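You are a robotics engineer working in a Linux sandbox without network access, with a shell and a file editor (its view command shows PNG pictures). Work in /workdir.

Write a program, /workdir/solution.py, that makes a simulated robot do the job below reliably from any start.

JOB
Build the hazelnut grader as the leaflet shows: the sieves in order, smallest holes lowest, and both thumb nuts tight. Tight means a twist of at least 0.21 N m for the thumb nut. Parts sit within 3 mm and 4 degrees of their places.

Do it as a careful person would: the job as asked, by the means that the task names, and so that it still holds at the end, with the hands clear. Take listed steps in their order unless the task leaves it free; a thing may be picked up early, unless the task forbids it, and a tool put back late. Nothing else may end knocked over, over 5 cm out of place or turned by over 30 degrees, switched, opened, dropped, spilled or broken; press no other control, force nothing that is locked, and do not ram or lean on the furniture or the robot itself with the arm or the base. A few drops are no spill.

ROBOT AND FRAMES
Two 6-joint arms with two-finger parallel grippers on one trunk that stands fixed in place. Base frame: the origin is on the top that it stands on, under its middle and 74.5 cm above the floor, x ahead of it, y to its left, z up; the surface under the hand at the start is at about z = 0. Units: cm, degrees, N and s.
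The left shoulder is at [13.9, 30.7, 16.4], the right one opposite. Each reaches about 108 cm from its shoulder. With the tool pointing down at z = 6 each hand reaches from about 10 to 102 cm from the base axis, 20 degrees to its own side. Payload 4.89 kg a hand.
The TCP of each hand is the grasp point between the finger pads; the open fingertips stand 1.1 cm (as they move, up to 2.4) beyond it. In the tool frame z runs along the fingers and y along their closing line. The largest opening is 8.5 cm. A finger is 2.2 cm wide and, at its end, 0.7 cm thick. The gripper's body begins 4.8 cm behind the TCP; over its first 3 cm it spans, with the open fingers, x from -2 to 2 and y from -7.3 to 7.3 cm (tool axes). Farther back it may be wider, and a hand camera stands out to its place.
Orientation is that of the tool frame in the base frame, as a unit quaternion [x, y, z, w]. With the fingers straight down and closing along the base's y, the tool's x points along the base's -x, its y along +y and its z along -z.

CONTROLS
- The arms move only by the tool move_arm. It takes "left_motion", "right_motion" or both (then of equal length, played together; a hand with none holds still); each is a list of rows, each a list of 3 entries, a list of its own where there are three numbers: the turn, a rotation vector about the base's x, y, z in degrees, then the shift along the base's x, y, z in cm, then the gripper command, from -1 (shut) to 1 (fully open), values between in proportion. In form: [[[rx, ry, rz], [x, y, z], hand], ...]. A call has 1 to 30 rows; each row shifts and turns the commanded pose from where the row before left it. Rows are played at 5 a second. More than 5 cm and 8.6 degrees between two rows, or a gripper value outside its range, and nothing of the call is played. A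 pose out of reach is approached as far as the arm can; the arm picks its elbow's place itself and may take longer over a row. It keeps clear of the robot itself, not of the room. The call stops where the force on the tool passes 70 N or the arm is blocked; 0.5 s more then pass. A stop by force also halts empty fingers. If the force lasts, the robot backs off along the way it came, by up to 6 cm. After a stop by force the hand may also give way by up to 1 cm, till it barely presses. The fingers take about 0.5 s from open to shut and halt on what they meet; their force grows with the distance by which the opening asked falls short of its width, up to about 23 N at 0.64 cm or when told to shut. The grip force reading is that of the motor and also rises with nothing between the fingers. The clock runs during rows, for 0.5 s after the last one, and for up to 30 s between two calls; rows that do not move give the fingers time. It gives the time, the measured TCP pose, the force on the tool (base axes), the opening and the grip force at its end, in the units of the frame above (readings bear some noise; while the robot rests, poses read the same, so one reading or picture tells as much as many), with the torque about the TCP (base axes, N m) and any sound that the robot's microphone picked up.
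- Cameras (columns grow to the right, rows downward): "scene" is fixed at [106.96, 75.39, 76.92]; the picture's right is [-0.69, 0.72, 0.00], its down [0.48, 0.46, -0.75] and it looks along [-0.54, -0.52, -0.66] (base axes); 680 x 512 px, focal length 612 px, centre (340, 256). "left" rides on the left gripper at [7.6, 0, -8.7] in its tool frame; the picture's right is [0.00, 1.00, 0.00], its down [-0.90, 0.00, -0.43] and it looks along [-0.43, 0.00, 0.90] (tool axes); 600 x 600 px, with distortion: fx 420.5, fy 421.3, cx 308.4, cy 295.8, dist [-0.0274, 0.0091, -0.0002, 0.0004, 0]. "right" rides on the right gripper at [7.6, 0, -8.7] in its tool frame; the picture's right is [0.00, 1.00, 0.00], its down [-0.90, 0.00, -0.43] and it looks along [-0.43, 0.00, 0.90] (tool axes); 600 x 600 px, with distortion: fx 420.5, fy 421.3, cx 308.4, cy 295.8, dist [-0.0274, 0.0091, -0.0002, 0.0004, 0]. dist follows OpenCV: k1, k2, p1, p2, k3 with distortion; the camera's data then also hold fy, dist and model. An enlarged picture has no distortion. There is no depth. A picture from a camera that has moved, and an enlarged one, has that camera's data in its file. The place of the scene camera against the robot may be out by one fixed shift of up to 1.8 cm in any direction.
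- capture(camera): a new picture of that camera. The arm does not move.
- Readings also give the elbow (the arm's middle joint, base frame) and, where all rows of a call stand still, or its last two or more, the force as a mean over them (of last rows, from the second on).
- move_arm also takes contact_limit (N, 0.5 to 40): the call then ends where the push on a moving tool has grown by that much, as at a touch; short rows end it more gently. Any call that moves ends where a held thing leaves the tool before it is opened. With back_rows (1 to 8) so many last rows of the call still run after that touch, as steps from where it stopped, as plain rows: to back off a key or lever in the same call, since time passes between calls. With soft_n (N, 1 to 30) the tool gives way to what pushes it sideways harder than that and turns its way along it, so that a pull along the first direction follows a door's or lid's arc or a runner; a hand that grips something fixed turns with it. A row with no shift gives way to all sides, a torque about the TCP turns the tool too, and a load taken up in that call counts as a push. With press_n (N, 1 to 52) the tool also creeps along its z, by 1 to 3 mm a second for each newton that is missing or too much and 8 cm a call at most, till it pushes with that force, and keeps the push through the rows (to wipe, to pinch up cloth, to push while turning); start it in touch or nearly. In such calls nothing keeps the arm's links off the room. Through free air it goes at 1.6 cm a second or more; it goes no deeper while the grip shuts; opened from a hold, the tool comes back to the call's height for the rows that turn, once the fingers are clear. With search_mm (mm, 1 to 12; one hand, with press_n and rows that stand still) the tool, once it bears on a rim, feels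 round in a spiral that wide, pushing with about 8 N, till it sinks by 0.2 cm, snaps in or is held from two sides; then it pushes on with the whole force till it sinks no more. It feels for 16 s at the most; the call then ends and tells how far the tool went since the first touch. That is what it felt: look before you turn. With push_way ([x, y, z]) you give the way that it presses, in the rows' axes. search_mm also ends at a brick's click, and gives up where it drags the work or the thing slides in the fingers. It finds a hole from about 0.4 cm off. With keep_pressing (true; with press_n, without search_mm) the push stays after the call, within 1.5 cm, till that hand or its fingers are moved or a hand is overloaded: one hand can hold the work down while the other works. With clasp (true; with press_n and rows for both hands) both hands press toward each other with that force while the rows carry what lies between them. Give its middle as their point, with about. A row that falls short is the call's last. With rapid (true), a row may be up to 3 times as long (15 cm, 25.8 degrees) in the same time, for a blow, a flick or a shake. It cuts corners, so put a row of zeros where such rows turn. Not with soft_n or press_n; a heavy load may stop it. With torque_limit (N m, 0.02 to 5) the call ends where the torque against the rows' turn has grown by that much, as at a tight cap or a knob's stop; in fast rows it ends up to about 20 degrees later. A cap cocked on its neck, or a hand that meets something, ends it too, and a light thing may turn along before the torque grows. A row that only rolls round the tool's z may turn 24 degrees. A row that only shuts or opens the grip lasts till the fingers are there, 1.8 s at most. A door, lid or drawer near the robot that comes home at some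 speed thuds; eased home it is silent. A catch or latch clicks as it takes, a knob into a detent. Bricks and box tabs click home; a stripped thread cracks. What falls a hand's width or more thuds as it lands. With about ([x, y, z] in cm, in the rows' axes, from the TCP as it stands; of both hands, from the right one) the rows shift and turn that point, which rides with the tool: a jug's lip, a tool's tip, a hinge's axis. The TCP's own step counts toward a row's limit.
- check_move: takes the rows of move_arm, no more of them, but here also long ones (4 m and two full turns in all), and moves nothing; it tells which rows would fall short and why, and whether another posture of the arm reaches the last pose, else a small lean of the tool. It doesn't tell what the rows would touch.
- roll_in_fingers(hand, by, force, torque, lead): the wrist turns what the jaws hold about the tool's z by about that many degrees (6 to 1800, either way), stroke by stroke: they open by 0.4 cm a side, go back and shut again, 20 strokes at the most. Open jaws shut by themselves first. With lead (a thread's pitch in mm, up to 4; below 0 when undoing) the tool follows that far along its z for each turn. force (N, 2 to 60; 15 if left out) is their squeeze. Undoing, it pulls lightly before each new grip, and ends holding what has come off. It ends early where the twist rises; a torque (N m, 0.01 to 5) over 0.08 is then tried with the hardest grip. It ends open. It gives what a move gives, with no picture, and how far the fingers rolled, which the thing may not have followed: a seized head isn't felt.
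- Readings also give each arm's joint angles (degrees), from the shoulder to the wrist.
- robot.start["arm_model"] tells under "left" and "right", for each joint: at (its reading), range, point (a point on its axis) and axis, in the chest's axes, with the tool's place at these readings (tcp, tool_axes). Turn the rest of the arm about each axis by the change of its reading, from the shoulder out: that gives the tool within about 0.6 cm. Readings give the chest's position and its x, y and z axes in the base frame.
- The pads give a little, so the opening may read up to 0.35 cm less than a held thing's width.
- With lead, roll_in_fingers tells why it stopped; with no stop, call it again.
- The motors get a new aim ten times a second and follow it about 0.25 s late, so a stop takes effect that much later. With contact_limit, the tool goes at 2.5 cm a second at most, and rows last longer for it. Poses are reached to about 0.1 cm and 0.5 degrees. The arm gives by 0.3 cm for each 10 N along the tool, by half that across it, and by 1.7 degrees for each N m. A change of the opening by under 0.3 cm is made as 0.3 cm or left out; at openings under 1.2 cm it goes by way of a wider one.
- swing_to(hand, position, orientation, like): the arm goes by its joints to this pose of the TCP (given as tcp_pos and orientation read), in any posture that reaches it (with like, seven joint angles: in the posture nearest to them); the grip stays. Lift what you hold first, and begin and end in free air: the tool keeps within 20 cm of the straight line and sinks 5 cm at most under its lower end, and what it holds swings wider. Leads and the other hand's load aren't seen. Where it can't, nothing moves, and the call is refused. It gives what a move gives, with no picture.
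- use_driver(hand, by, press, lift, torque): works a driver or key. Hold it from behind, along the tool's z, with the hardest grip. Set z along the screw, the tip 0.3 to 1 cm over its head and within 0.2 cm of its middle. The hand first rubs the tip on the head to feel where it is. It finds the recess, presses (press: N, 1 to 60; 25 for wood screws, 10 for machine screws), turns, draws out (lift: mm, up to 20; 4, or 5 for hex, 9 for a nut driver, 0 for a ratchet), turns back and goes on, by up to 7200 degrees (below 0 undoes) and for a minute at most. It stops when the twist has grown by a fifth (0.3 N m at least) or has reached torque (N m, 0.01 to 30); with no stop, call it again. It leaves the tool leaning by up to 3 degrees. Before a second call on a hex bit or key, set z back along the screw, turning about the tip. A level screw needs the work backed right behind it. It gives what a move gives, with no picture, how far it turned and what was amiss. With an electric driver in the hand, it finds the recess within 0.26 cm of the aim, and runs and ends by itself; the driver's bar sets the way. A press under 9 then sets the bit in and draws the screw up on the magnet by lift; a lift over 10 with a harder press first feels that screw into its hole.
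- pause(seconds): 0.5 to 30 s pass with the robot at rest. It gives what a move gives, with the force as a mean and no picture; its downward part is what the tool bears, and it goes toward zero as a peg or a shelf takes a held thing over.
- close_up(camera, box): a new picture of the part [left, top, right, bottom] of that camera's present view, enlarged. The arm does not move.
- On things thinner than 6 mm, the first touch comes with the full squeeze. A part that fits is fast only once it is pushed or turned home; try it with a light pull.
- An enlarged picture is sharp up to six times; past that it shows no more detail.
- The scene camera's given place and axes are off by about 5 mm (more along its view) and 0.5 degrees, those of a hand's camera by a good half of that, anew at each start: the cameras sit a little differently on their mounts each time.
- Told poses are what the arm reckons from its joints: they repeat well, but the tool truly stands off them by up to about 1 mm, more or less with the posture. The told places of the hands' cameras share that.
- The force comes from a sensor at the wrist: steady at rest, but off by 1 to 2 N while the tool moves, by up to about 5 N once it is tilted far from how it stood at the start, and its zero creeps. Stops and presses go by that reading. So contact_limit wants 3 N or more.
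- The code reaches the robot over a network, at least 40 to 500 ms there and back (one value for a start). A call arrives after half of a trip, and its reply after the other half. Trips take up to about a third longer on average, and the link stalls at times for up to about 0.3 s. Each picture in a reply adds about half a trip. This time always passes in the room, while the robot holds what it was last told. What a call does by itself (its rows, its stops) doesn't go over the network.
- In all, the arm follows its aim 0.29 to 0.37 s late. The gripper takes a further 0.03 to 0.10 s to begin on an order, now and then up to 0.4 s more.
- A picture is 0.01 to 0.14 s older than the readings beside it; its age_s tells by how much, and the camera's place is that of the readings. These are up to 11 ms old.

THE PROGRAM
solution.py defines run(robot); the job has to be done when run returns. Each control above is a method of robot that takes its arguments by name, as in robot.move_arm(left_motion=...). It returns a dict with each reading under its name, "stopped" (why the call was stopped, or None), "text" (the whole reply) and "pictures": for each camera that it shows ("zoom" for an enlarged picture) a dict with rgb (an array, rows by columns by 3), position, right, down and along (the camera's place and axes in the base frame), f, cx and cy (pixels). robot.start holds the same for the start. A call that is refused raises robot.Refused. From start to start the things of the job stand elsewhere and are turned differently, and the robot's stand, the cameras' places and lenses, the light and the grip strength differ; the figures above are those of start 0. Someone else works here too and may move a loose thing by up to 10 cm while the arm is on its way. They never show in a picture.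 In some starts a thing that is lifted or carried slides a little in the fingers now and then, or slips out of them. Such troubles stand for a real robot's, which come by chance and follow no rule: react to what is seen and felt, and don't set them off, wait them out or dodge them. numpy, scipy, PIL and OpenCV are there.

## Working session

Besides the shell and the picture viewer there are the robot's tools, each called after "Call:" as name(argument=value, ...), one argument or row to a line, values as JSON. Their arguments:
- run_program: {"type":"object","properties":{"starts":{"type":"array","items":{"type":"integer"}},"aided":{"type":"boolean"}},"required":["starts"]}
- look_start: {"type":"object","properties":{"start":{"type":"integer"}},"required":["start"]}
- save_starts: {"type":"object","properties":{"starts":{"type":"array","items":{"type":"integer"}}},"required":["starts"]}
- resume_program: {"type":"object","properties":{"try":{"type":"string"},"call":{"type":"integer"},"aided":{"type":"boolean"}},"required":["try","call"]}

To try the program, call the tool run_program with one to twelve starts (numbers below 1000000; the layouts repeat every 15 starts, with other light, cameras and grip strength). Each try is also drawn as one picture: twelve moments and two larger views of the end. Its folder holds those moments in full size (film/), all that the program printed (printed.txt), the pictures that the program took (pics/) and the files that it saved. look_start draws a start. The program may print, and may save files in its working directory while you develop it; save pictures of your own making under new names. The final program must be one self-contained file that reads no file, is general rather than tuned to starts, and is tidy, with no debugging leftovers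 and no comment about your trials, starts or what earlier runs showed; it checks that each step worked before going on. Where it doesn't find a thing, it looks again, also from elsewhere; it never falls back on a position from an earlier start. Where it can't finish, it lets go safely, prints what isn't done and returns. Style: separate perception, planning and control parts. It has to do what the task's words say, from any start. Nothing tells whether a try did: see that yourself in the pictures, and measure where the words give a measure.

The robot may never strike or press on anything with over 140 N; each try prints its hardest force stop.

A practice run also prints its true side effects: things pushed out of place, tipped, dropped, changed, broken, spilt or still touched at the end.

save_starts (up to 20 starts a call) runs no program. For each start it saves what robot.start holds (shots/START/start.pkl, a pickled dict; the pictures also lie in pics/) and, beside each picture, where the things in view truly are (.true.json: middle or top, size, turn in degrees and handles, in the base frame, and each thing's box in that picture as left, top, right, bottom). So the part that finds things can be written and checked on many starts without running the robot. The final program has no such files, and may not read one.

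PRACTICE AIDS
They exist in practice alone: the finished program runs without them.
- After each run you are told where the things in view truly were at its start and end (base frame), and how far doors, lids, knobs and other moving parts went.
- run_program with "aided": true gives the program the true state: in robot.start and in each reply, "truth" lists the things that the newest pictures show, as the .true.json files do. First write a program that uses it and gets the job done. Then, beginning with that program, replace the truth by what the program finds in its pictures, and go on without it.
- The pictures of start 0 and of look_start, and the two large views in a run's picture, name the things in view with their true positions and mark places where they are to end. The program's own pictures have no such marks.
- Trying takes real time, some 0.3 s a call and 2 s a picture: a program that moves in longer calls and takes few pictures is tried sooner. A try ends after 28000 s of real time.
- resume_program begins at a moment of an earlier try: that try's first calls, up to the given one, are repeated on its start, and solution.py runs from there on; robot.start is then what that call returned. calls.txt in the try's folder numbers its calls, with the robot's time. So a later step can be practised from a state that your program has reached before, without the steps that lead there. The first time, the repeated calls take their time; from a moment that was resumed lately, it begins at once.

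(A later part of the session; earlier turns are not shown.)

```bash
cd /workdir && cat src/b_perception.py
```

```text
# ======================================================================================
# Perception: cameras, outline fitting, finding the parts
# ======================================================================================

CLEARLY_SEEN = 0.55  # the support that proves a part where none was expected
SEEN = 0.35  # the support that confirms a part where it was expected


class Camera:
    """A hand camera at some pose, with the lens data of one of its pictures."""

    def __init__(self, picture, frame):
        self.frame = frame
        self.focal = np.array([picture["f"], picture.get("fy", picture["f"])], float)
        self.centre = np.array([picture["cx"], picture["cy"]], float) - 0.5
        self.distortion = np.array(picture.get("dist", np.zeros(5)), float)
        self.size = np.array(picture["rgb"].shape[1::-1])

    @property
    def place(self):
        return self.frame[:3, 3]

    def project(self, points):
        local = (np.asarray(points) - self.place) @ self.frame[:3, :3]
        flat = np.clip(local[..., :2] / np.maximum(local[..., 2:], 0.1), -1.5, 1.5)
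        if self.distortion.any():
            k1, k2, p1, p2, k3 = self.distortion
            u, v = flat[..., 0], flat[..., 1]
            r2 = u * u + v * v
            radial = 1 + r2 * (k1 + r2 * (k2 + r2 * k3))
            flat = np.stack([u * radial + 2 * p1 * u * v + p2 * (r2 + 2 * u * u),
                             v * radial + p1 * (r2 + 2 * v * v) + 2 * p2 * u * v], axis=-1)
        return flat * self.focal + self.centre

    def on_plane(self, pixels, height):
        """Where the rays of some pixels meet a level plane, not counting distortion."""
        flat = (np.atleast_2d(pixels) - self.centre) / self.focal
        rays = np.column_stack([flat, np.ones(len(flat))]) @ self.frame[:3, :3].T
        return self.place + rays * ((height - self.place[2]) / np.minimum(rays[:, 2], -0.2))[:, None]

    def scale(self, point):
        """Pixels per cm at a point."""
        return float(self.focal[0] / max((point - self.place) @ self.frame[:3, 2], 1.0))

    def box_around(self, points, margin):
        """A square part of the picture that holds the points, for an enlargement."""
        pixels = np.clip(self.project(points), 0, self.size)
        low, high = pixels.min(axis=0), pixels.max(axis=0)
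        half = np.max(high - low) / 2 + margin * self.scale(np.mean(points, axis=0))
        half = np.clip(half, self.size.min() / 10, self.size.min() / 2)
        middle = np.clip((low + high) / 2, half, self.size - half)
        return [int(round(value)) for value in (*(middle - half), *(middle + half))]


def told_frame(picture):
    axes = np.column_stack([picture["right"], picture["down"], picture["along"]])
    return pose(picture["position"], Rotation.from_matrix(axes).as_matrix())


def finger_solids(opening):
    """Convex pieces that cover the fingers and their links, as corner points in the tool frame."""
    tip, inner = fingertip(opening), opening / 2
    profiles = [(1.15, [(inner - 0.03, tip + 0.05), (inner + 0.8, tip + 0.05), (inner + 0.8, tip - 4), (inner - 0.03, tip - 4)]),
                (0.9, [(inner + 0.5, tip - 0.4), (inner + 1.4, tip - 0.4), (inner + 2.0, tip - 5), (inner + 0.5, tip - 5)]),
                (2.0, [(inner, tip - 4.2), (inner + 2.9, tip - 4.2), (7.3, -6.5), (0, -7.5), (0, -4.6)])]
    return [np.array([(x, side * y, z) for x in (-half, half) for y, z in corners])
            for side in (-1, 1) for half, corners in profiles]


class View(Camera):
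    """One picture from a hand camera, and which of its pixels nothing hides."""

    def __init__(self, picture, tool, mount, opening):
        super().__init__(picture, tool @ mount)
        self.tool, self.opening = tool, opening
        self.image = cv2.GaussianBlur(picture["rgb"].astype(np.float32), (0, 0), 0.8)
        self.grain = float(np.median(np.linalg.norm(self.image[2:] - self.image[:-2], axis=2)))
        self.free = np.zeros(self.image.shape[:2], np.uint8)
        self.free[3:-3, 3:-3] = 1
        for solid in finger_solids(opening):
            self.cover(transform(tool, solid))

    @property
    def faint(self):
        """The contrast under which an edge can't be told from grain."""
        return max(4.0, 2.0 * self.grain)

    def cover(self, points):
        hull = cv2.convexHull(np.round(self.project(points)).astype(np.int32))
        cv2.fillConvexPoly(self.free, hull, 0)

    def sees(self, pixels):
        return sample(self.free, pixels, cv2.INTER_NEAREST) > 0

    def plan(self, low, high, height, scale):
        """The picture redrawn on a level plane: its colours, free pixels and their places."""
        xs, ys = (np.arange(low[axis], high[axis], 1 / scale) for axis in (0, 1))
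        places = np.stack(np.broadcast_arrays(xs[None], ys[:, None], height), axis=-1)
        pixels = self.project(places)
        shrink = self.scale(places.mean(axis=(0, 1))) / scale
        image = cv2.GaussianBlur(self.image, (0, 0), shrink / 2.5) if shrink > 1.5 else self.image
        return sample(image, pixels), self.sees(pixels), places

    def whole_plan(self, height, scale):
        """The plan of all that is in view of the work area."""
        corners = self.on_plane(np.array([[0, 0], [1, 0], [1, 1], [0, 1]]) * self.size, height)[:, :2]
        low, high = np.clip([corners.min(axis=0), corners.max(axis=0)], *WORK_AREA)
        return self.plan(low, np.maximum(high, low + 2), height, scale)


def sample(image, pixels, how=cv2.INTER_LINEAR):
    pixels = np.asarray(pixels, np.float32)
    grid = pixels.reshape(-1, pixels.shape[-2], 2)
    return cv2.remap(image, grid, None, how).reshape(pixels.shape[:-1] + image.shape[2:])


def edge_field(image, free, faint):
    """Per pixel, the doubled angle across the edge there, as a vector that is near 1 if the edge is clear."""
    dx, dy = (cv2.Sobel(image, cv2.CV_32F, *order, scale=0.25) for order in ((1, 0), (0, 1)))
    xx, yy, xy = ((a * b).sum(axis=2) for a, b in ((dx, dx), (dy, dy), (dx, dy)))
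    power = xx + yy + 1e-6
    weight = 1 / (power + 3 * faint * np.sqrt(power) + faint ** 2)
    weight *= cv2.erode(free.astype(np.uint8), np.ones((3, 3), np.uint8))
    return np.stack([(xx - yy) * weight, 2 * xy * weight], axis=-1).astype(np.float32)


def doubled(normals):
    return np.stack([normals[..., 0] ** 2 - normals[..., 1] ** 2, 2 * normals[..., 0] * normals[..., 1]], axis=-1)


def outline_in_view(view, outline, frame):
    """An outline's points in the base frame, with their pixels and normals in the picture."""
    edges = np.concatenate(outline(transform(inverse(frame), view.place)))
    points = transform(frame, edges[:, 0])
    pixels = view.project(points)
    along = view.project(points + 0.01 * edges[:, 1] @ frame[:3, :3].T) - pixels
    along /= np.maximum(np.linalg.norm(along, axis=1, keepdims=True), 1e-9)
    return points, pixels, along[:, ::-1] * [1, -1]


def nearest_edges(view, pixels, normals, reach):
    """For each pixel, the best edge within reach along its normal: the offset, the contrast across
    the outline and the contrast along it."""
    steps = np.arange(-np.ceil(2 * reach) - 3, np.ceil(2 * reach) + 4) / 2
    across = pixels[:, None] + steps[None, :, None] * normals[:, None]
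    along = (normals[:, ::-1] * [1, -1])[:, None]
    colours = np.array([sample(view.image, across + shift * along) for shift in (-2, 0, 2)])
    contrast = np.linalg.norm((colours[:, :, 4:] - colours[:, :, :-4]).mean(axis=0), axis=2)
    lengthwise = np.linalg.norm(colours[2, :, 3:-3] - colours[0, :, 3:-3], axis=2) / 2
    before, here, after, steps = contrast[:, :-2], contrast[:, 1:-1], contrast[:, 2:], steps[3:-3]
    peak = (here >= before) & (here > after)
    merit = peak * here / (here + 3 * view.faint) * np.exp(-0.5 * (steps / (0.7 * reach)) ** 2)
    best = np.arange(len(pixels)), merit.argmax(axis=1)
    fraction = 0.25 * (after[best] - before[best]) / np.maximum(2 * here[best] - before[best] - after[best], 1e-6)
    return steps[best[1]] + np.clip(fraction, -0.5, 0.5), here[best] * peak[best], lengthwise[best]


@dataclass
class Fit:
    frame: np.ndarray
    support: float  # the share of the outline in view that lies on edges of the pictures
    in_view: float  # the share of the outline that is in view


def displaced(frame, motion, axes):
    """A frame moved by [shift, turn], given along some axes and about its own origin."""
    return pose(frame[:3, 3] + axes @ motion[:3], turn(axes @ motion[3:]) @ frame[:3, :3])


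def refine(views, outline, guess, spread, reach, axes=np.eye(3), expected=None):
    """Pulls an outline onto the edges within reach (cm) of it.

    spread tells how far the pose may be from the expected one (the guess, unless given), in
    shifts along and turns about the axes; a zero holds that motion.
    """
    frame, spread = guess, np.array(spread, float)
    expected = guess if expected is None else expected
    support = in_view = 0.0
    for share in (1.0, 0.6, 0.35, 0.2, 0.0, 0.0):
        rows, offsets, weights, aligned, tolerances, total = [], [], [], [], [], 0
        for view in views:
            points, pixels, normals = outline_in_view(view, outline, frame)
            total += len(points)
            seen = view.sees(pixels + 2 * normals) & view.sees(pixels - 2 * normals)
            if not seen.any():
                continue
            points, pixels, normals = points[seen], pixels[seen], normals[seen]
            scale = view.scale(points.mean(axis=0))
            tolerance = max(1.0, 0.014 * scale)
            window = max(1.8 * tolerance, share * reach * scale)
            offset, contrast, lengthwise = nearest_edges(view, pixels, normals, window)
            moves = [np.tile(axis, (len(points), 1)) for axis in axes.T]
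            moves += [np.radians(np.cross(axis, points - frame[:3, 3])) for axis in axes.T]
            rows.append(np.column_stack([np.sum((view.project(points + 0.01 * move) - pixels) * normals, axis=1)
                                         for move in moves]) * 100 * spread)
            offsets.append(offset)
            weights.append((contrast > view.faint) * contrast / (contrast + 3 * view.faint))
            aligned.append((contrast > view.faint) & (lengthwise < 0.35 * contrast))
            tolerances.append(np.tile([tolerance, window], (len(points), 1)))
        if not rows:
            return Fit(guess, 0.0, 0.0)
        rows, offsets, weights, aligned, tolerances = map(np.concatenate, (rows, offsets, weights, aligned, tolerances))
        so_far = np.concatenate([axes.T @ (frame[:3, 3] - expected[:3, 3]),
                                 axes.T @ turn_vector(frame[:3, :3] @ expected[:3, :3].T)])
        so_far = np.divide(so_far, spread, out=np.zeros(6), where=spread > 0)
        step = np.zeros(6)
        for blend in (1.0, 0.5, 0.25, 0.1, 0.0, 0.0):
            width = 0.5 * np.maximum(tolerances[:, 0], blend * tolerances[:, 1])
            robust = weights / (1 + ((offsets - rows @ step) / width) ** 2) / (4 * tolerances[:, 0]) ** 2
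            step = np.linalg.solve(rows.T @ (rows * robust[:, None]) + np.eye(6), rows.T @ (robust * offsets) - so_far)
        frame = displaced(frame, step * spread, axes)
        support = float(np.mean(aligned & (np.abs(offsets - rows @ step) < tolerances[:, 0])))
        in_view = len(offsets) / total
    return Fit(frame, support, in_view)


def scan(views, outline, frames, blur, count=4):
    """Those few of many poses at which an outline lies best along the pictures' edges."""
    frames, middle = np.array(frames), frames[len(frames) // 2]
    scores = np.zeros(len(frames))
    for view in views:
        edges = np.concatenate(outline(transform(inverse(middle), view.place)))
        edges = edges[::max(1, len(edges) // 120)]
        clear = cv2.GaussianBlur(edge_field(view.image, view.free, view.faint), (0, 0),
                                 max(0.7, blur * view.scale(middle[:3, 3])))
        for first in range(0, len(frames), 2000):
            batch = frames[first:first + 2000]
            points, tangents = (edges[:, part] @ batch[:, :3, :3].transpose(0, 2, 1) for part in (0, 1))
            points += batch[:, None, :3, 3]
            pixels = view.project(points)
            along = view.project(points + 0.01 * tangents) - pixels
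            along /= np.maximum(np.linalg.norm(along, axis=2, keepdims=True), 1e-9)
            scores[first:first + 2000] -= np.sum(sample(clear, pixels) * doubled(along), axis=(1, 2))
    marks = edges[::10, 0] @ frames[:, :3, :3].transpose(0, 2, 1) + frames[:, None, :3, 3]
    chosen = []
    for _ in range(count):
        best = int(scores.argmax())
        chosen.append(frames[best])
        scores[np.linalg.norm(marks - marks[best], axis=2).max(axis=1) < 4 * blur] = -np.inf
    return chosen


def pose_grid(frame, ranges, steps, axes=np.eye(3)):
    """Poses around a frame: each of the six motions runs over plus and minus its range."""
    motions = np.array(list(itertools.product(*(step * np.arange(-round(extent / step), round(extent / step) + 1)
                                                for extent, step in zip(ranges, steps)))))
    frames = np.tile(np.eye(4), (len(motions), 1, 1))
    frames[:, :3, :3] = turn(motions[:, 3:] @ axes.T) @ frame[:3, :3]
    frames[:, :3, 3] = frame[:3, 3] + motions[:, :3] @ axes.T
    return frames


def locate(views, outline, guess, ranges, step, spread, axes=np.eye(3), lever=5.0, depth=0.0):
    """Finds an outline near a guess: a scan in steps (cm, at a lever for the turns), then fine fits.

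    The scan also goes a depth (cm) each way along the line of sight.
    """
    steps = [step] * 3 + [np.degrees(step / lever)] * 3
    sight = guess[:3, 3] - np.mean([view.place for view in views], axis=0)
    distance = np.linalg.norm(sight)
    layers = int(np.ceil(depth / (step * (0.6 * distance / lever if len(views) == 1 else 2.0))))
    frames = np.concatenate([pose_grid(shifted(guess, sight * along / distance), ranges, steps, axes)
                             for along in np.linspace(-depth, depth, 2 * layers + 1)])
    fits = [refine(views, outline, start, spread, step, axes, guess)
            for start in [guess] + scan(views, outline, frames, step / 2)]
    return max(fits, key=lambda fit: fit.support * min(1.0, fit.in_view / 0.3))


def template_response(clear, free, edges, scale):
    """How well level edges, centred on each pixel of a plan, lie along the edges seen there."""
    half = int(np.abs(edges[:, 0, :2]).max() * scale) + 3
    cells = np.round(edges[:, 0, 1::-1] * scale).astype(int) + half
    along = edges[:, 1, :2] / np.linalg.norm(edges[:, 1, :2], axis=1, keepdims=True)
    kernels = np.zeros((2 * half + 1, 2 * half + 1, 3), np.float32)
    np.add.at(kernels, tuple(cells.T), np.column_stack([-doubled(along), np.ones(len(edges))]) / len(edges))
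    layers = (clear[..., 0], clear[..., 1], free.astype(np.float32))
    first, second, in_view = (cv2.filter2D(layer, -1, kernels[..., index], borderType=cv2.BORDER_CONSTANT)
                              for index, layer in enumerate(layers))
    return (first + second) / np.maximum(in_view, 0.8)


def peaks(response, apart, least, count):
    """The (row, column) of a response's highest peaks, some pixels apart."""
    response, found = response.copy(), []
    while len(found) < count and response.max() > least:
        found.append(np.unravel_index(response.argmax(), response.shape))
        cv2.circle(response, (int(found[-1][1]), int(found[-1][0])), int(apart), -1.0, -1)
    return found


def spot(view, kind, count=12):
    """Upright poses at which the level edges of a kind of part show anywhere in a view."""
    edges = np.concatenate(kind.outline(1000 * Z))
    level = edges[0, 0, 2]
    edges = edges[(np.abs(edges[:, 0, 2] - level) < 0.1) & (edges[:, 1, 2] == 0)]
    height = kind.rest + kind.height + level
    scale, yaws = (18.0, [0.0]) if kind.small else (5.0, np.arange(0, kind.period + 0.1, 2.0))
    image, free, places = view.whole_plan(height, scale)
    clear = cv2.GaussianBlur(edge_field(image, free, view.faint), (0, 0), 0.7)
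    responses = np.array([template_response(clear, free, edges @ turn(yaw * Z).T, scale) for yaw in yaws])
    return [upright(places[cell] - level * Z, yaws[responses[:, cell[0], cell[1]].argmax()])
            for cell in peaks(responses.max(axis=0), kind.radius * scale, 0.08, count)]


def patches(view, count=6):
    """The places of black or brassy patches, as big as a small part, on a lighter ground."""
    scale = 8.0
    image, free, places = view.whole_plan(MAT + 0.8, scale)
    blue = image[..., 2] * free
    ground = cv2.morphologyEx(blue, cv2.MORPH_CLOSE, cv2.getStructuringElement(cv2.MORPH_ELLIPSE, (33, 33)))
    share = cv2.GaussianBlur((free & (blue < 0.42 * ground - 5)).astype(np.float32), (0, 0), 0.5 * scale)
    return [places[cell] for cell in peaks(share, 2.2 * scale, 0.55, count)]


def fit_level(views, kind, guess, reach, depth=0.0, turns=4.0):
    """Fits a part that is not tilted against a guess, within a reach to the sides and a depth along
    the line of sight (cm) and some turns (degrees) of it."""
    step = max(0.05 if kind.small else 0.02 * kind.radius, reach / 14)
    turns *= bool(kind.period) and not kind.small
    spread = (1, 1, max(depth, 0.05), 0, 0, 2 * turns)
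    fit = locate(views, kind.outline, guess, (reach, reach, 0, 0, 0, turns), step, spread, lever=kind.radius, depth=depth)
    return fit_flutes(views, fit.frame, spread) if kind is NUT else fit


def fit_flutes(views, guess, spread):
    """Turns a nut's pose about its own axis till the flutes match."""
    fits = [refine(views, NUT.outline, guess @ upright(np.zeros(3), yaw), (*spread[:5], 10), 0.12, guess[:3, :3])
            for yaw in np.linspace(-NUT.period / 2, NUT.period / 2, 9)]
    return max(fits, key=lambda fit: fit.support)


def fit_askew(views, kind, guess):
    """Fits a part that lies near a guess and may be tilted against it."""
    turns = 3.0 * (kind is BAR)
    step, spread = (0.07 if kind.small else 0.16), (1, 1, 1, 10 * (kind is not BAR), 10, turns)
    lean = 0.0 if kind.small else 7.0
    fit = locate(views, kind.outline, guess, (0.5, 0.5, 0, lean * (kind is not BAR), lean, 0), step, spread,
                 guess[:3, :3], kind.radius, 0.8)
    fit = locate(views, kind.outline, fit.frame, (0.15, 0.15, 0, lean / 4, lean / 4, 0), step / 2, spread,
                 guess[:3, :3], kind.radius, 0.2)
    return fit_flutes(views, fit.frame, spread) if kind is NUT else fit


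def fit_in_place(views, kind, seat, entry):
    """Fits a part that is in its seat, or caught up to some height (entry) above it."""
    return max((fit_askew(views, kind, shifted(seat, rise * Z)) for rise in np.arange(0, entry, 1.0)),
               key=lambda fit: fit.support)


def fit_fallen(view, kind, middle):
    """Fits a buffer or a nut that lies on its side, or a nut that is upside down, near a point."""
    postures = [turn(yaw * Z) @ turn(90 * Y) for yaw in range(0, 360 if kind is NUT else 180, 15)]
    fits = []
    for axes in postures + [DOWN] * (kind is NUT):
        frames = pose_grid(pose(middle + 0.5 * axes[:, 2], axes), (0.9, 0.9, 0, 0, 0, 0), [0.15] * 6)
        fits.append(refine([view], kind.outline, scan([view], kind.outline, frames, 0.1, 1)[0], (1, 1, 1, 3, 3, 15), 0.25))
    fits = sorted(fits[:len(postures)], key=lambda fit: -fit.support)[:2] + fits[len(postures):]
    if kind is NUT:
        fits = [fit_flutes([view], fit.frame, (1, 1, 1, 3, 3)) for fit in fits]
    return max(fits, key=lambda fit: fit.support)


def likely_parts(view, kind):
    """Rough fits of the things in a wide view that may be parts of a kind."""
    reach = 0.4 if kind.small or kind.period else 2.6
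    fits = [fit_level([view], kind, guess, reach, 1.0) for guess in spot(view, kind, 10 if reach > 1 else 4)]
    return [fit for fit in fits if fit.support > SEEN and fit.in_view > 0.6]


def hole_pattern(view, frame):
    """The diameter of the holes in a sieve's floor and the yaw of their rows; None for a plain floor."""
    scale, centre = 40.0, frame[:3, 3] - SIEVE_FLOOR * Z
    image, free, places = view.plan(centre[:2] - 4.4, centre[:2] + 4.4, centre[2], scale)
    free &= np.linalg.norm(places - centre, axis=2) < 4.2
    clear = cv2.GaussianBlur(edge_field(image, free, view.faint), (0, 0), 0.7)
    radii, merits, layouts = np.arange(0.35, 0.9, 0.0125), [], []
    for radius in radii:
        response = template_response(clear, free, circle(radius, 0, 90), scale)
        cells = peaks(response, 1.8 * radius * scale, -1.0, 7)
        merits.append(np.mean([response[cell] for cell in cells]))
        layouts.append(np.array([places[cell][:2] @ [1, 1j] for cell in cells]))
    best = int(np.argmax(merits))
    if merits[best] < 0.3:
        return None
    near = slice(max(0, best - 2), best + 3)
    links = (layouts[best][:, None] - layouts[best][None]).ravel()
    links = links[np.abs(links) > 0]
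    links = links[np.abs(links) < 1.2 * np.abs(links).min()]
    return (float(2 * np.average(radii[near], weights=np.power(merits[near], 4))),
            float(np.degrees(np.angle(np.sum(links ** 6))) / 6))


def identify(view, kinds, guess):
    """The part, of one of some kinds, that a close view shows near a guess; None if there is none."""
    parts = []
    for kind in kinds:
        fits = [fit_level([view], kind, guess, 0.5 if kind.small or kind.period else 2.6, 1.5)]
        if kind in (BUFFER, NUT):
            fits += [fit_fallen(view, kind, place) for place in patches(view) if plan_distance(upright(place), guess) < 1.5]
        fit = max(fits, key=lambda each: each.support)
        part = Part(kind, fit.frame, fit.support)
        if fit.in_view < 0.6 or not BENCH - 0.8 < part.foot < RING_TOP + 0.5:
            continue
        if part.support > CLEARLY_SEEN and kind in (PAN, SIEVE):
            pattern = hole_pattern(view, part.frame)
            if (pattern is None) != (kind is PAN):
                continue
            if pattern:
                part.holes, part.frame = pattern[0], upright(part.frame[:3, 3], pattern[1])
        parts.append(part)
    return max((part for part in parts if part.support > CLEARLY_SEEN), key=lambda part: part.support, default=None)


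def rest_direction(views, washer):
    """A washer's pose with its x axis along the block that it lies on."""
    return locate(views, REST.outline, washer, (0, 0, 0, 0, 0, 90), 0.06, (0, 0, 0, 0, 0, 90), lever=1.8).frame


def fit_held(view, kind, held):
    """Where a part is in the fingers, given where it was (both in the tool frame).

    Between the pads it can only slide along them, pivot about the closing line and roll about its own axis.
    """
    was, axes = view.tool @ held, view.tool[:3, :3]
    step = 0.05 if kind.small else 0.1
    outline = narrowed(kind.outline, held[1, :3], view.opening / kind.grip_width) if kind.grip_to else kind.outline
    still = refine([view], outline, was, (0.1, 0.1, 0.1 * (not kind.small), 0, 0, 0), step, axes)
    moved = locate([view], outline, was, (0.7, 0, 0.8, 0, 14, 0), step, (0.5, 0.1, 0.5, 2, 10, 0.5), axes,
                   lever=kind.radius)
    if kind is NUT:
        still = fit_flutes([view], was, (0.1, 0.1, 0, 0, 0))
        moved = fit_flutes([view], moved.frame, (0.3, 0.1, 0.3, 2, 5))
    fit = moved if moved.support > still.support + 0.08 else still
    if kind is SIEVE and tilt_of(fit.frame) < 4.0:
        pattern = hole_pattern(view, fit.frame)
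        if pattern:
            fit.frame = fit.frame @ upright(np.zeros(3), wrapped(pattern[1] - yaw_of(fit.frame), 60.0))
    return replace(fit, frame=inverse(view.tool) @ fit.frame)


def camera_correction(sightings, height):
    """How a camera truly sits against its told place, and the worst miss that this leaves, in spreads.

    Each sighting holds the told pose of the camera and, in its frame, one fixed point at a known height.
    """
    def misses(values):
        correction = pose(values[:3], turn(values[3:6]))
        out = []
        for camera, seen in sightings:
            miss = transform(inverse(camera @ correction), values[6:]) - seen
            distance = np.linalg.norm(seen)
            along = miss @ seen / distance
            out += [*((miss - along * seen / distance) / (0.01 + 0.0007 * distance)), along / (0.004 * distance)]
        return np.array([*out, *(values[:6] / 0.4), (values[8] - height) / 0.03])

    solved = least_squares(misses, [0, 0, 0, 0, 0, 0, *transform(*sightings[0])])
    return pose(solved.x[:3], turn(solved.x[3:6])), float(np.abs(solved.fun[:4 * len(sightings)]).max())
```

```bash
cd /workdir && cat src/c_planning.py
```

```text
# ======================================================================================
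# Planning: the order of the build, grips, viewpoints and paths
# ======================================================================================

SHOULDERS = {"left": np.array([6.0, 42.0]), "right": np.array([6.0, -42.0])}  # the arms' first axes
TRANSIT_HEIGHT = 33.0  # at this height of the TCP every load clears the posts
SURVEY_HEIGHT = 38.0
PARKING = {"left": (42.0, 56.0, SURVEY_HEIGHT), "right": (42.0, -30.0, SURVEY_HEIGHT)}
STATIONS = [(44, 46), (44, -16), (44, 15), (50, 66), (50, -38), (54, 30), (54, 0), (37, 32), (37, -2)]
YAW_LIMIT = 100.0
LEAN_ONTO_CAMERA, LEAN_OFF_CAMERA = -35.0, 50.0  # how far the hand can lean with its fingertips on the bench
STEREO_STEP = 4.5  # how far the hand steps to either side for two views of a small thing


@dataclass(frozen=True)
class Step:
    """One part of the leaflet, with the height of its top once it is in place."""
    kind: Kind
    top: float
    post: int = 0  # the end of the stand's x axis that it goes on; 0 for the middle

    @property
    def entry(self):
        """How far above its place the part first meets what takes it."""
        return self.kind.spigot or POST_TIP - self.top + self.kind.height

    def seat(self, stand):
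        return upright(transform(stand, (self.post * POST_OFFSET, 0, self.top)), yaw_of(stand))

    def span(self, stand):
        """Points that span the part on its way from the entry to its place."""
        return np.vstack([transform(shifted(self.seat(stand), rise * Z), self.kind.hull()) for rise in (0, self.entry)])

    def aims(self, seat):
        """Where to try a part's way in. The play on a post is as small as the arm's error, so it may take several."""
        ring = [0.07 * heading(bearing) for bearing in (0, 180, 60, 240, 120, 300)]
        return [shifted(seat, shift) for shift in [np.zeros(3)] * 2 + ring] if self.post else [seat]

    def has_entered(self, frame):
        """Whether a part is far enough in to be let go; what is on a post can only slide down it."""
        if self.post:
            return frame[2, 3] - self.top < self.entry - 0.55 and tilt_of(frame) < 10.0
        return frame[2, 3] - self.top < 0.3 and tilt_of(frame) < 3.5

    def is_seated(self, frame, stand):
        return (plan_distance(frame, self.seat(stand)) < 0.45 and abs(frame[2, 3] - self.top) < 0.35
                and tilt_of(frame) < (8.0 if self.kind.small else 2.5))

    def is_placed(self, frame, stand):
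        """Whether a part that was let go is where it should be; a nut waits at the start of its thread."""
        if self.kind is NUT:
            return self.has_entered(frame) and plan_distance(frame, self.seat(stand)) < 0.45
        return self.is_seated(frame, stand)


def leaflet_steps():
    steps, top = [], RING_TOP
    for kind in [PAN] + [SIEVE] * SIEVE_COUNT + [LID]:
        top += kind.height - kind.spigot
        steps.append(Step(kind, top))
    top = POST_SHOULDER + BAR.height
    steps.append(Step(BAR, top))
    for kind in (BUFFER, WASHER, NUT):
        top += kind.height
        steps += [Step(kind, top, -1), Step(kind, top, 1)]
    return steps


def tool_yaw(tool):
    return yaw_of(tool @ pose(np.zeros(3), DOWN))


def open_width(kind):
    """The opening with which the fingers come down around a part."""
    return kind.grip_width + 1.8


def standoff(kind):
    """How far above its grip the hand looks at a part."""
    return 5.0 if kind.small else 9.0


def columns(stand, stack_top, parts):
    """What stands on the bench, as upright cylinders: rows of x, y, radius and top."""
    rows = [(*transform(stand, offset * X)[:2], radius, top) for offset, radius, top in
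            [(-POST_OFFSET, POST_RADIUS, POST_TIP), (POST_OFFSET, POST_RADIUS, POST_TIP), (0, 5.0, stack_top)]]
    for part in parts:
        length, radius = {BAR: (8.1, 1.4), REST: (1.4, 0.5)}.get(part.kind, (0.0, part.kind.radius))
        top = part.span[:, 2].max()
        rows += [(*transform(part.frame, (offset, 0, -0.5))[:2], radius, top)
                 for offset in np.linspace(-length, length, 10 if length else 1)]
    return np.array(rows)


def hand_spheres(side, tool, opening):
    """Spheres that cover the fingers, the hand, its camera and the wrist: rows of x, y, z and radius."""
    tip, inner = fingertip(opening), opening / 2
    finger = [(0.6, inner + 0.45, tip - 0.5, 0.55), (-0.6, inner + 0.45, tip - 0.5, 0.55),
              (0, inner + 0.6, tip - 1.6, 1.2), (0, inner + 1.0, tip - 4.0, 1.8), (0, 3.2 + inner / 2, -5.5, 2.6)]
    spheres = np.array([(x, sign * y, z, radius) for x, y, z, radius in finger for sign in (-1, 1)]
                       + [(0, 0, -9, 4.8), (0, 0, -14, 4.8), (0, 0, -19, 4.8), (8.3, 0, -10.3, 3.4), (-4, 0, -9, 3.6)])
    spheres[:, :3] = transform(tool, spheres[:, :3])
    wrist = transform(tool, -24.2 * Z)
    reach = wrist[:2] - SHOULDERS[side]
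    outward = np.sign(SHOULDERS[side][1])
    bearing = np.degrees(np.arctan2(reach[1], reach[0]) + outward * np.arcsin(min(1.0, 13.3 / np.linalg.norm(reach))))
    links = [(*(wrist - back * heading(bearing) + aside * heading(bearing + 90 * outward)), 5.5)
             for back, aside in ((0, 0), (5, 0), (10, 0), (10, 6), (10, 12.7))]
    return np.vstack([spheres, links])


def clearance(side, tool, opening, obstacles):
    """How far the hand stays from the obstacles and from the leaflet, which leans back behind the work."""
    spheres = hand_spheres(side, tool, opening)
    beside = np.linalg.norm(spheres[:, None, :2] - obstacles[:, :2], axis=2) - obstacles[:, 2]
    above = spheres[:, None, 2] - obstacles[:, 3]
    gaps = np.hypot(np.maximum(beside, 0), np.maximum(above, 0)).min(axis=1)
    before_leaflet = np.maximum(0.94 * (spheres[:, 0] - 29.0) + 0.35 * spheres[:, 2], spheres[:, 1] - 10.0)
    return float(np.min(np.minimum(gaps, before_leaflet) - spheres[:, 3]))


def grip_choices(part):
    """Tool poses, in a part's frame, that hold it: pan and sieves by the wall, the others by the middle."""
    kind = part.kind
    lift = (fingertip(kind.grip_width) - kind.grip_depth) * Z
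    if kind in (PAN, SIEVE):
        return [tool_down(4.8 * heading(bearing) + lift, bearing + quarter)
                for bearing in range(0, 360, 10) for quarter in (-90, 90)]
    return [tool_down(lift, yaw) for yaw in range(0, 360, 180 if kind is BAR or part.on_rest else 15)]


def seat_yaws(part, seat):
    """The yaws that a part may have in its place; sieves keep their labels in one line."""
    if part.kind is SIEVE:
        return [yaw_of(part.frame) + wrapped(yaw_of(seat) - yaw_of(part.frame), 60.0)]
    return yaw_of(seat) + np.arange(0, 360, 180 if part.kind is BAR else 15)


def merit(side, tool, kind, obstacles):
    """Room around the hand counts first, a straight wrist second."""
    yaw = abs(tool_yaw(tool))
    if yaw > YAW_LIMIT:
        return -np.inf
    return min(clearance(side, tool, open_width(kind), obstacles), 1.5) - 0.002 * yaw


def plan_grip(side, part, seat, obstacles):
    """The grip on a part and its yaw in its place that leave most room at both ends; None without room."""
    options = []
    for grip in grip_choices(part):
        taking = merit(side, part.frame @ grip, part.kind, obstacles)
        if taking > -0.3:
            placing, yaw = max((merit(side, upright(seat[:3, 3], yaw) @ grip, part.kind, obstacles[:2]), yaw)
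                               for yaw in seat_yaws(part, seat))
            options.append((min(taking, placing) + 0.3 * max(taking, placing), placing, yaw, grip))
    _, placing, yaw, grip = max(options, key=lambda option: option[0], default=(0, -np.inf, 0, None))
    return (grip, yaw) if placing > -0.3 else None


def leaning(part, point, yaw, lean):
    """The tool pose whose pads hold a point, with the hand leaning about the closing line."""
    axes = turn(yaw * Z) @ turn(lean * Y) @ DOWN
    return pose(point - axes @ [-0.5 * np.sign(lean), 0, fingertip(part.kind.grip_width) - 0.5], axes)


def plan_tipping(side, part, spots, obstacles):
    """Where to grip a fallen part and where to let it go, a quarter turn nearer to upright; None without room."""
    def room(tool):
        return merit(side, tool, part.kind, obstacles)

    axis = part.frame[:3, 2]
    if axis[2] < -0.7:
        options = [(leaning(part, part.middle + 0.4 * Z, yaw, LEAN_ONTO_CAMERA), LEAN_OFF_CAMERA) for yaw in range(-90, 91, 30)]
    else:
        bearing = np.degrees(np.arctan2(axis[1], axis[0]))
        options = [(leaning(part, part.middle, bearing + 180, 0.0), LEAN_OFF_CAMERA),
                   (leaning(part, part.middle, bearing, 0.0), LEAN_ONTO_CAMERA if part.kind is NUT else LEAN_OFF_CAMERA)]
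    taking, lean = max(options, key=lambda option: room(option[0]))
    places = [leaning(part, spot + 0.6 * Z, yaw, lean) for spot in spots for yaw in (-90, 0, 90)]
    placing = max(places, key=lambda tool: room(tool) - 0.02 * plan_distance(tool, taking), default=None)
    return (taking, placing) if places and min(room(taking), room(placing)) > -0.3 else None


def raised_clear(side, tools, opening, obstacles):
    """Some tool poses, raised together until the hand has room at each."""
    while min(clearance(side, tool, opening, obstacles) for tool in tools) < 1.0 and tools[0][2, 3] < TRANSIT_HEIGHT:
        tools = [shifted(tool, Z) for tool in tools]
    return tools


def stereo_poses(tool):
    return [shifted(tool, aside * tool[:3, 1]) for aside in (-STEREO_STEP, STEREO_STEP)]


def calibration_poses(place):
    """Views of one thing from two heights and with the hand rolled both ways."""
    return [tool_down((place[0] + ahead, place[1], height), yaw) for ahead, height, yaw in
            ((8, TRANSIT_HEIGHT, 90), (0, 12, 90), (0, 12, 0), (0, 12, -90), (8, TRANSIT_HEIGHT, -90))]


def route(start, end, height=TRANSIT_HEIGHT):
    """Waypoints that go straight up, across above the posts and straight down."""
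    if plan_distance(start, end) < 1.0 and abs(tool_yaw(start) - tool_yaw(end)) < 5:
        return [end]
    return [at_height(start, max(height, start[2, 3])), at_height(end, max(height, end[2, 3])), end]


def motion_rows(start, end, pace):
    """Turns and shifts of equal size between two poses. The yaw never goes round by the back."""
    yaws = tool_yaw(start), tool_yaw(end)
    leans = [turn(-yaw * Z) @ frame[:3, :3] for yaw, frame in zip(yaws, (start, end))]
    spin, lean, shift = yaws[1] - yaws[0], turn_vector(leans[1] @ leans[0].T), end[:3, 3] - start[:3, 3]
    if np.hypot(spin, np.linalg.norm(lean)) < 0.4:  # finer than the arm follows
        spin, lean = 0.0, np.zeros(3)
    count = int(np.ceil(max(np.linalg.norm(shift) / pace, (abs(spin) + np.linalg.norm(lean)) / 8.0)))
    axes = [turn((yaws[0] + share * spin) * Z) @ turn(share * lean) @ leans[0] for share in np.linspace(0, 1, count + 1)]
    return [(turn_vector(after @ before.T), shift / count) for before, after in zip(axes, axes[1:])]
```

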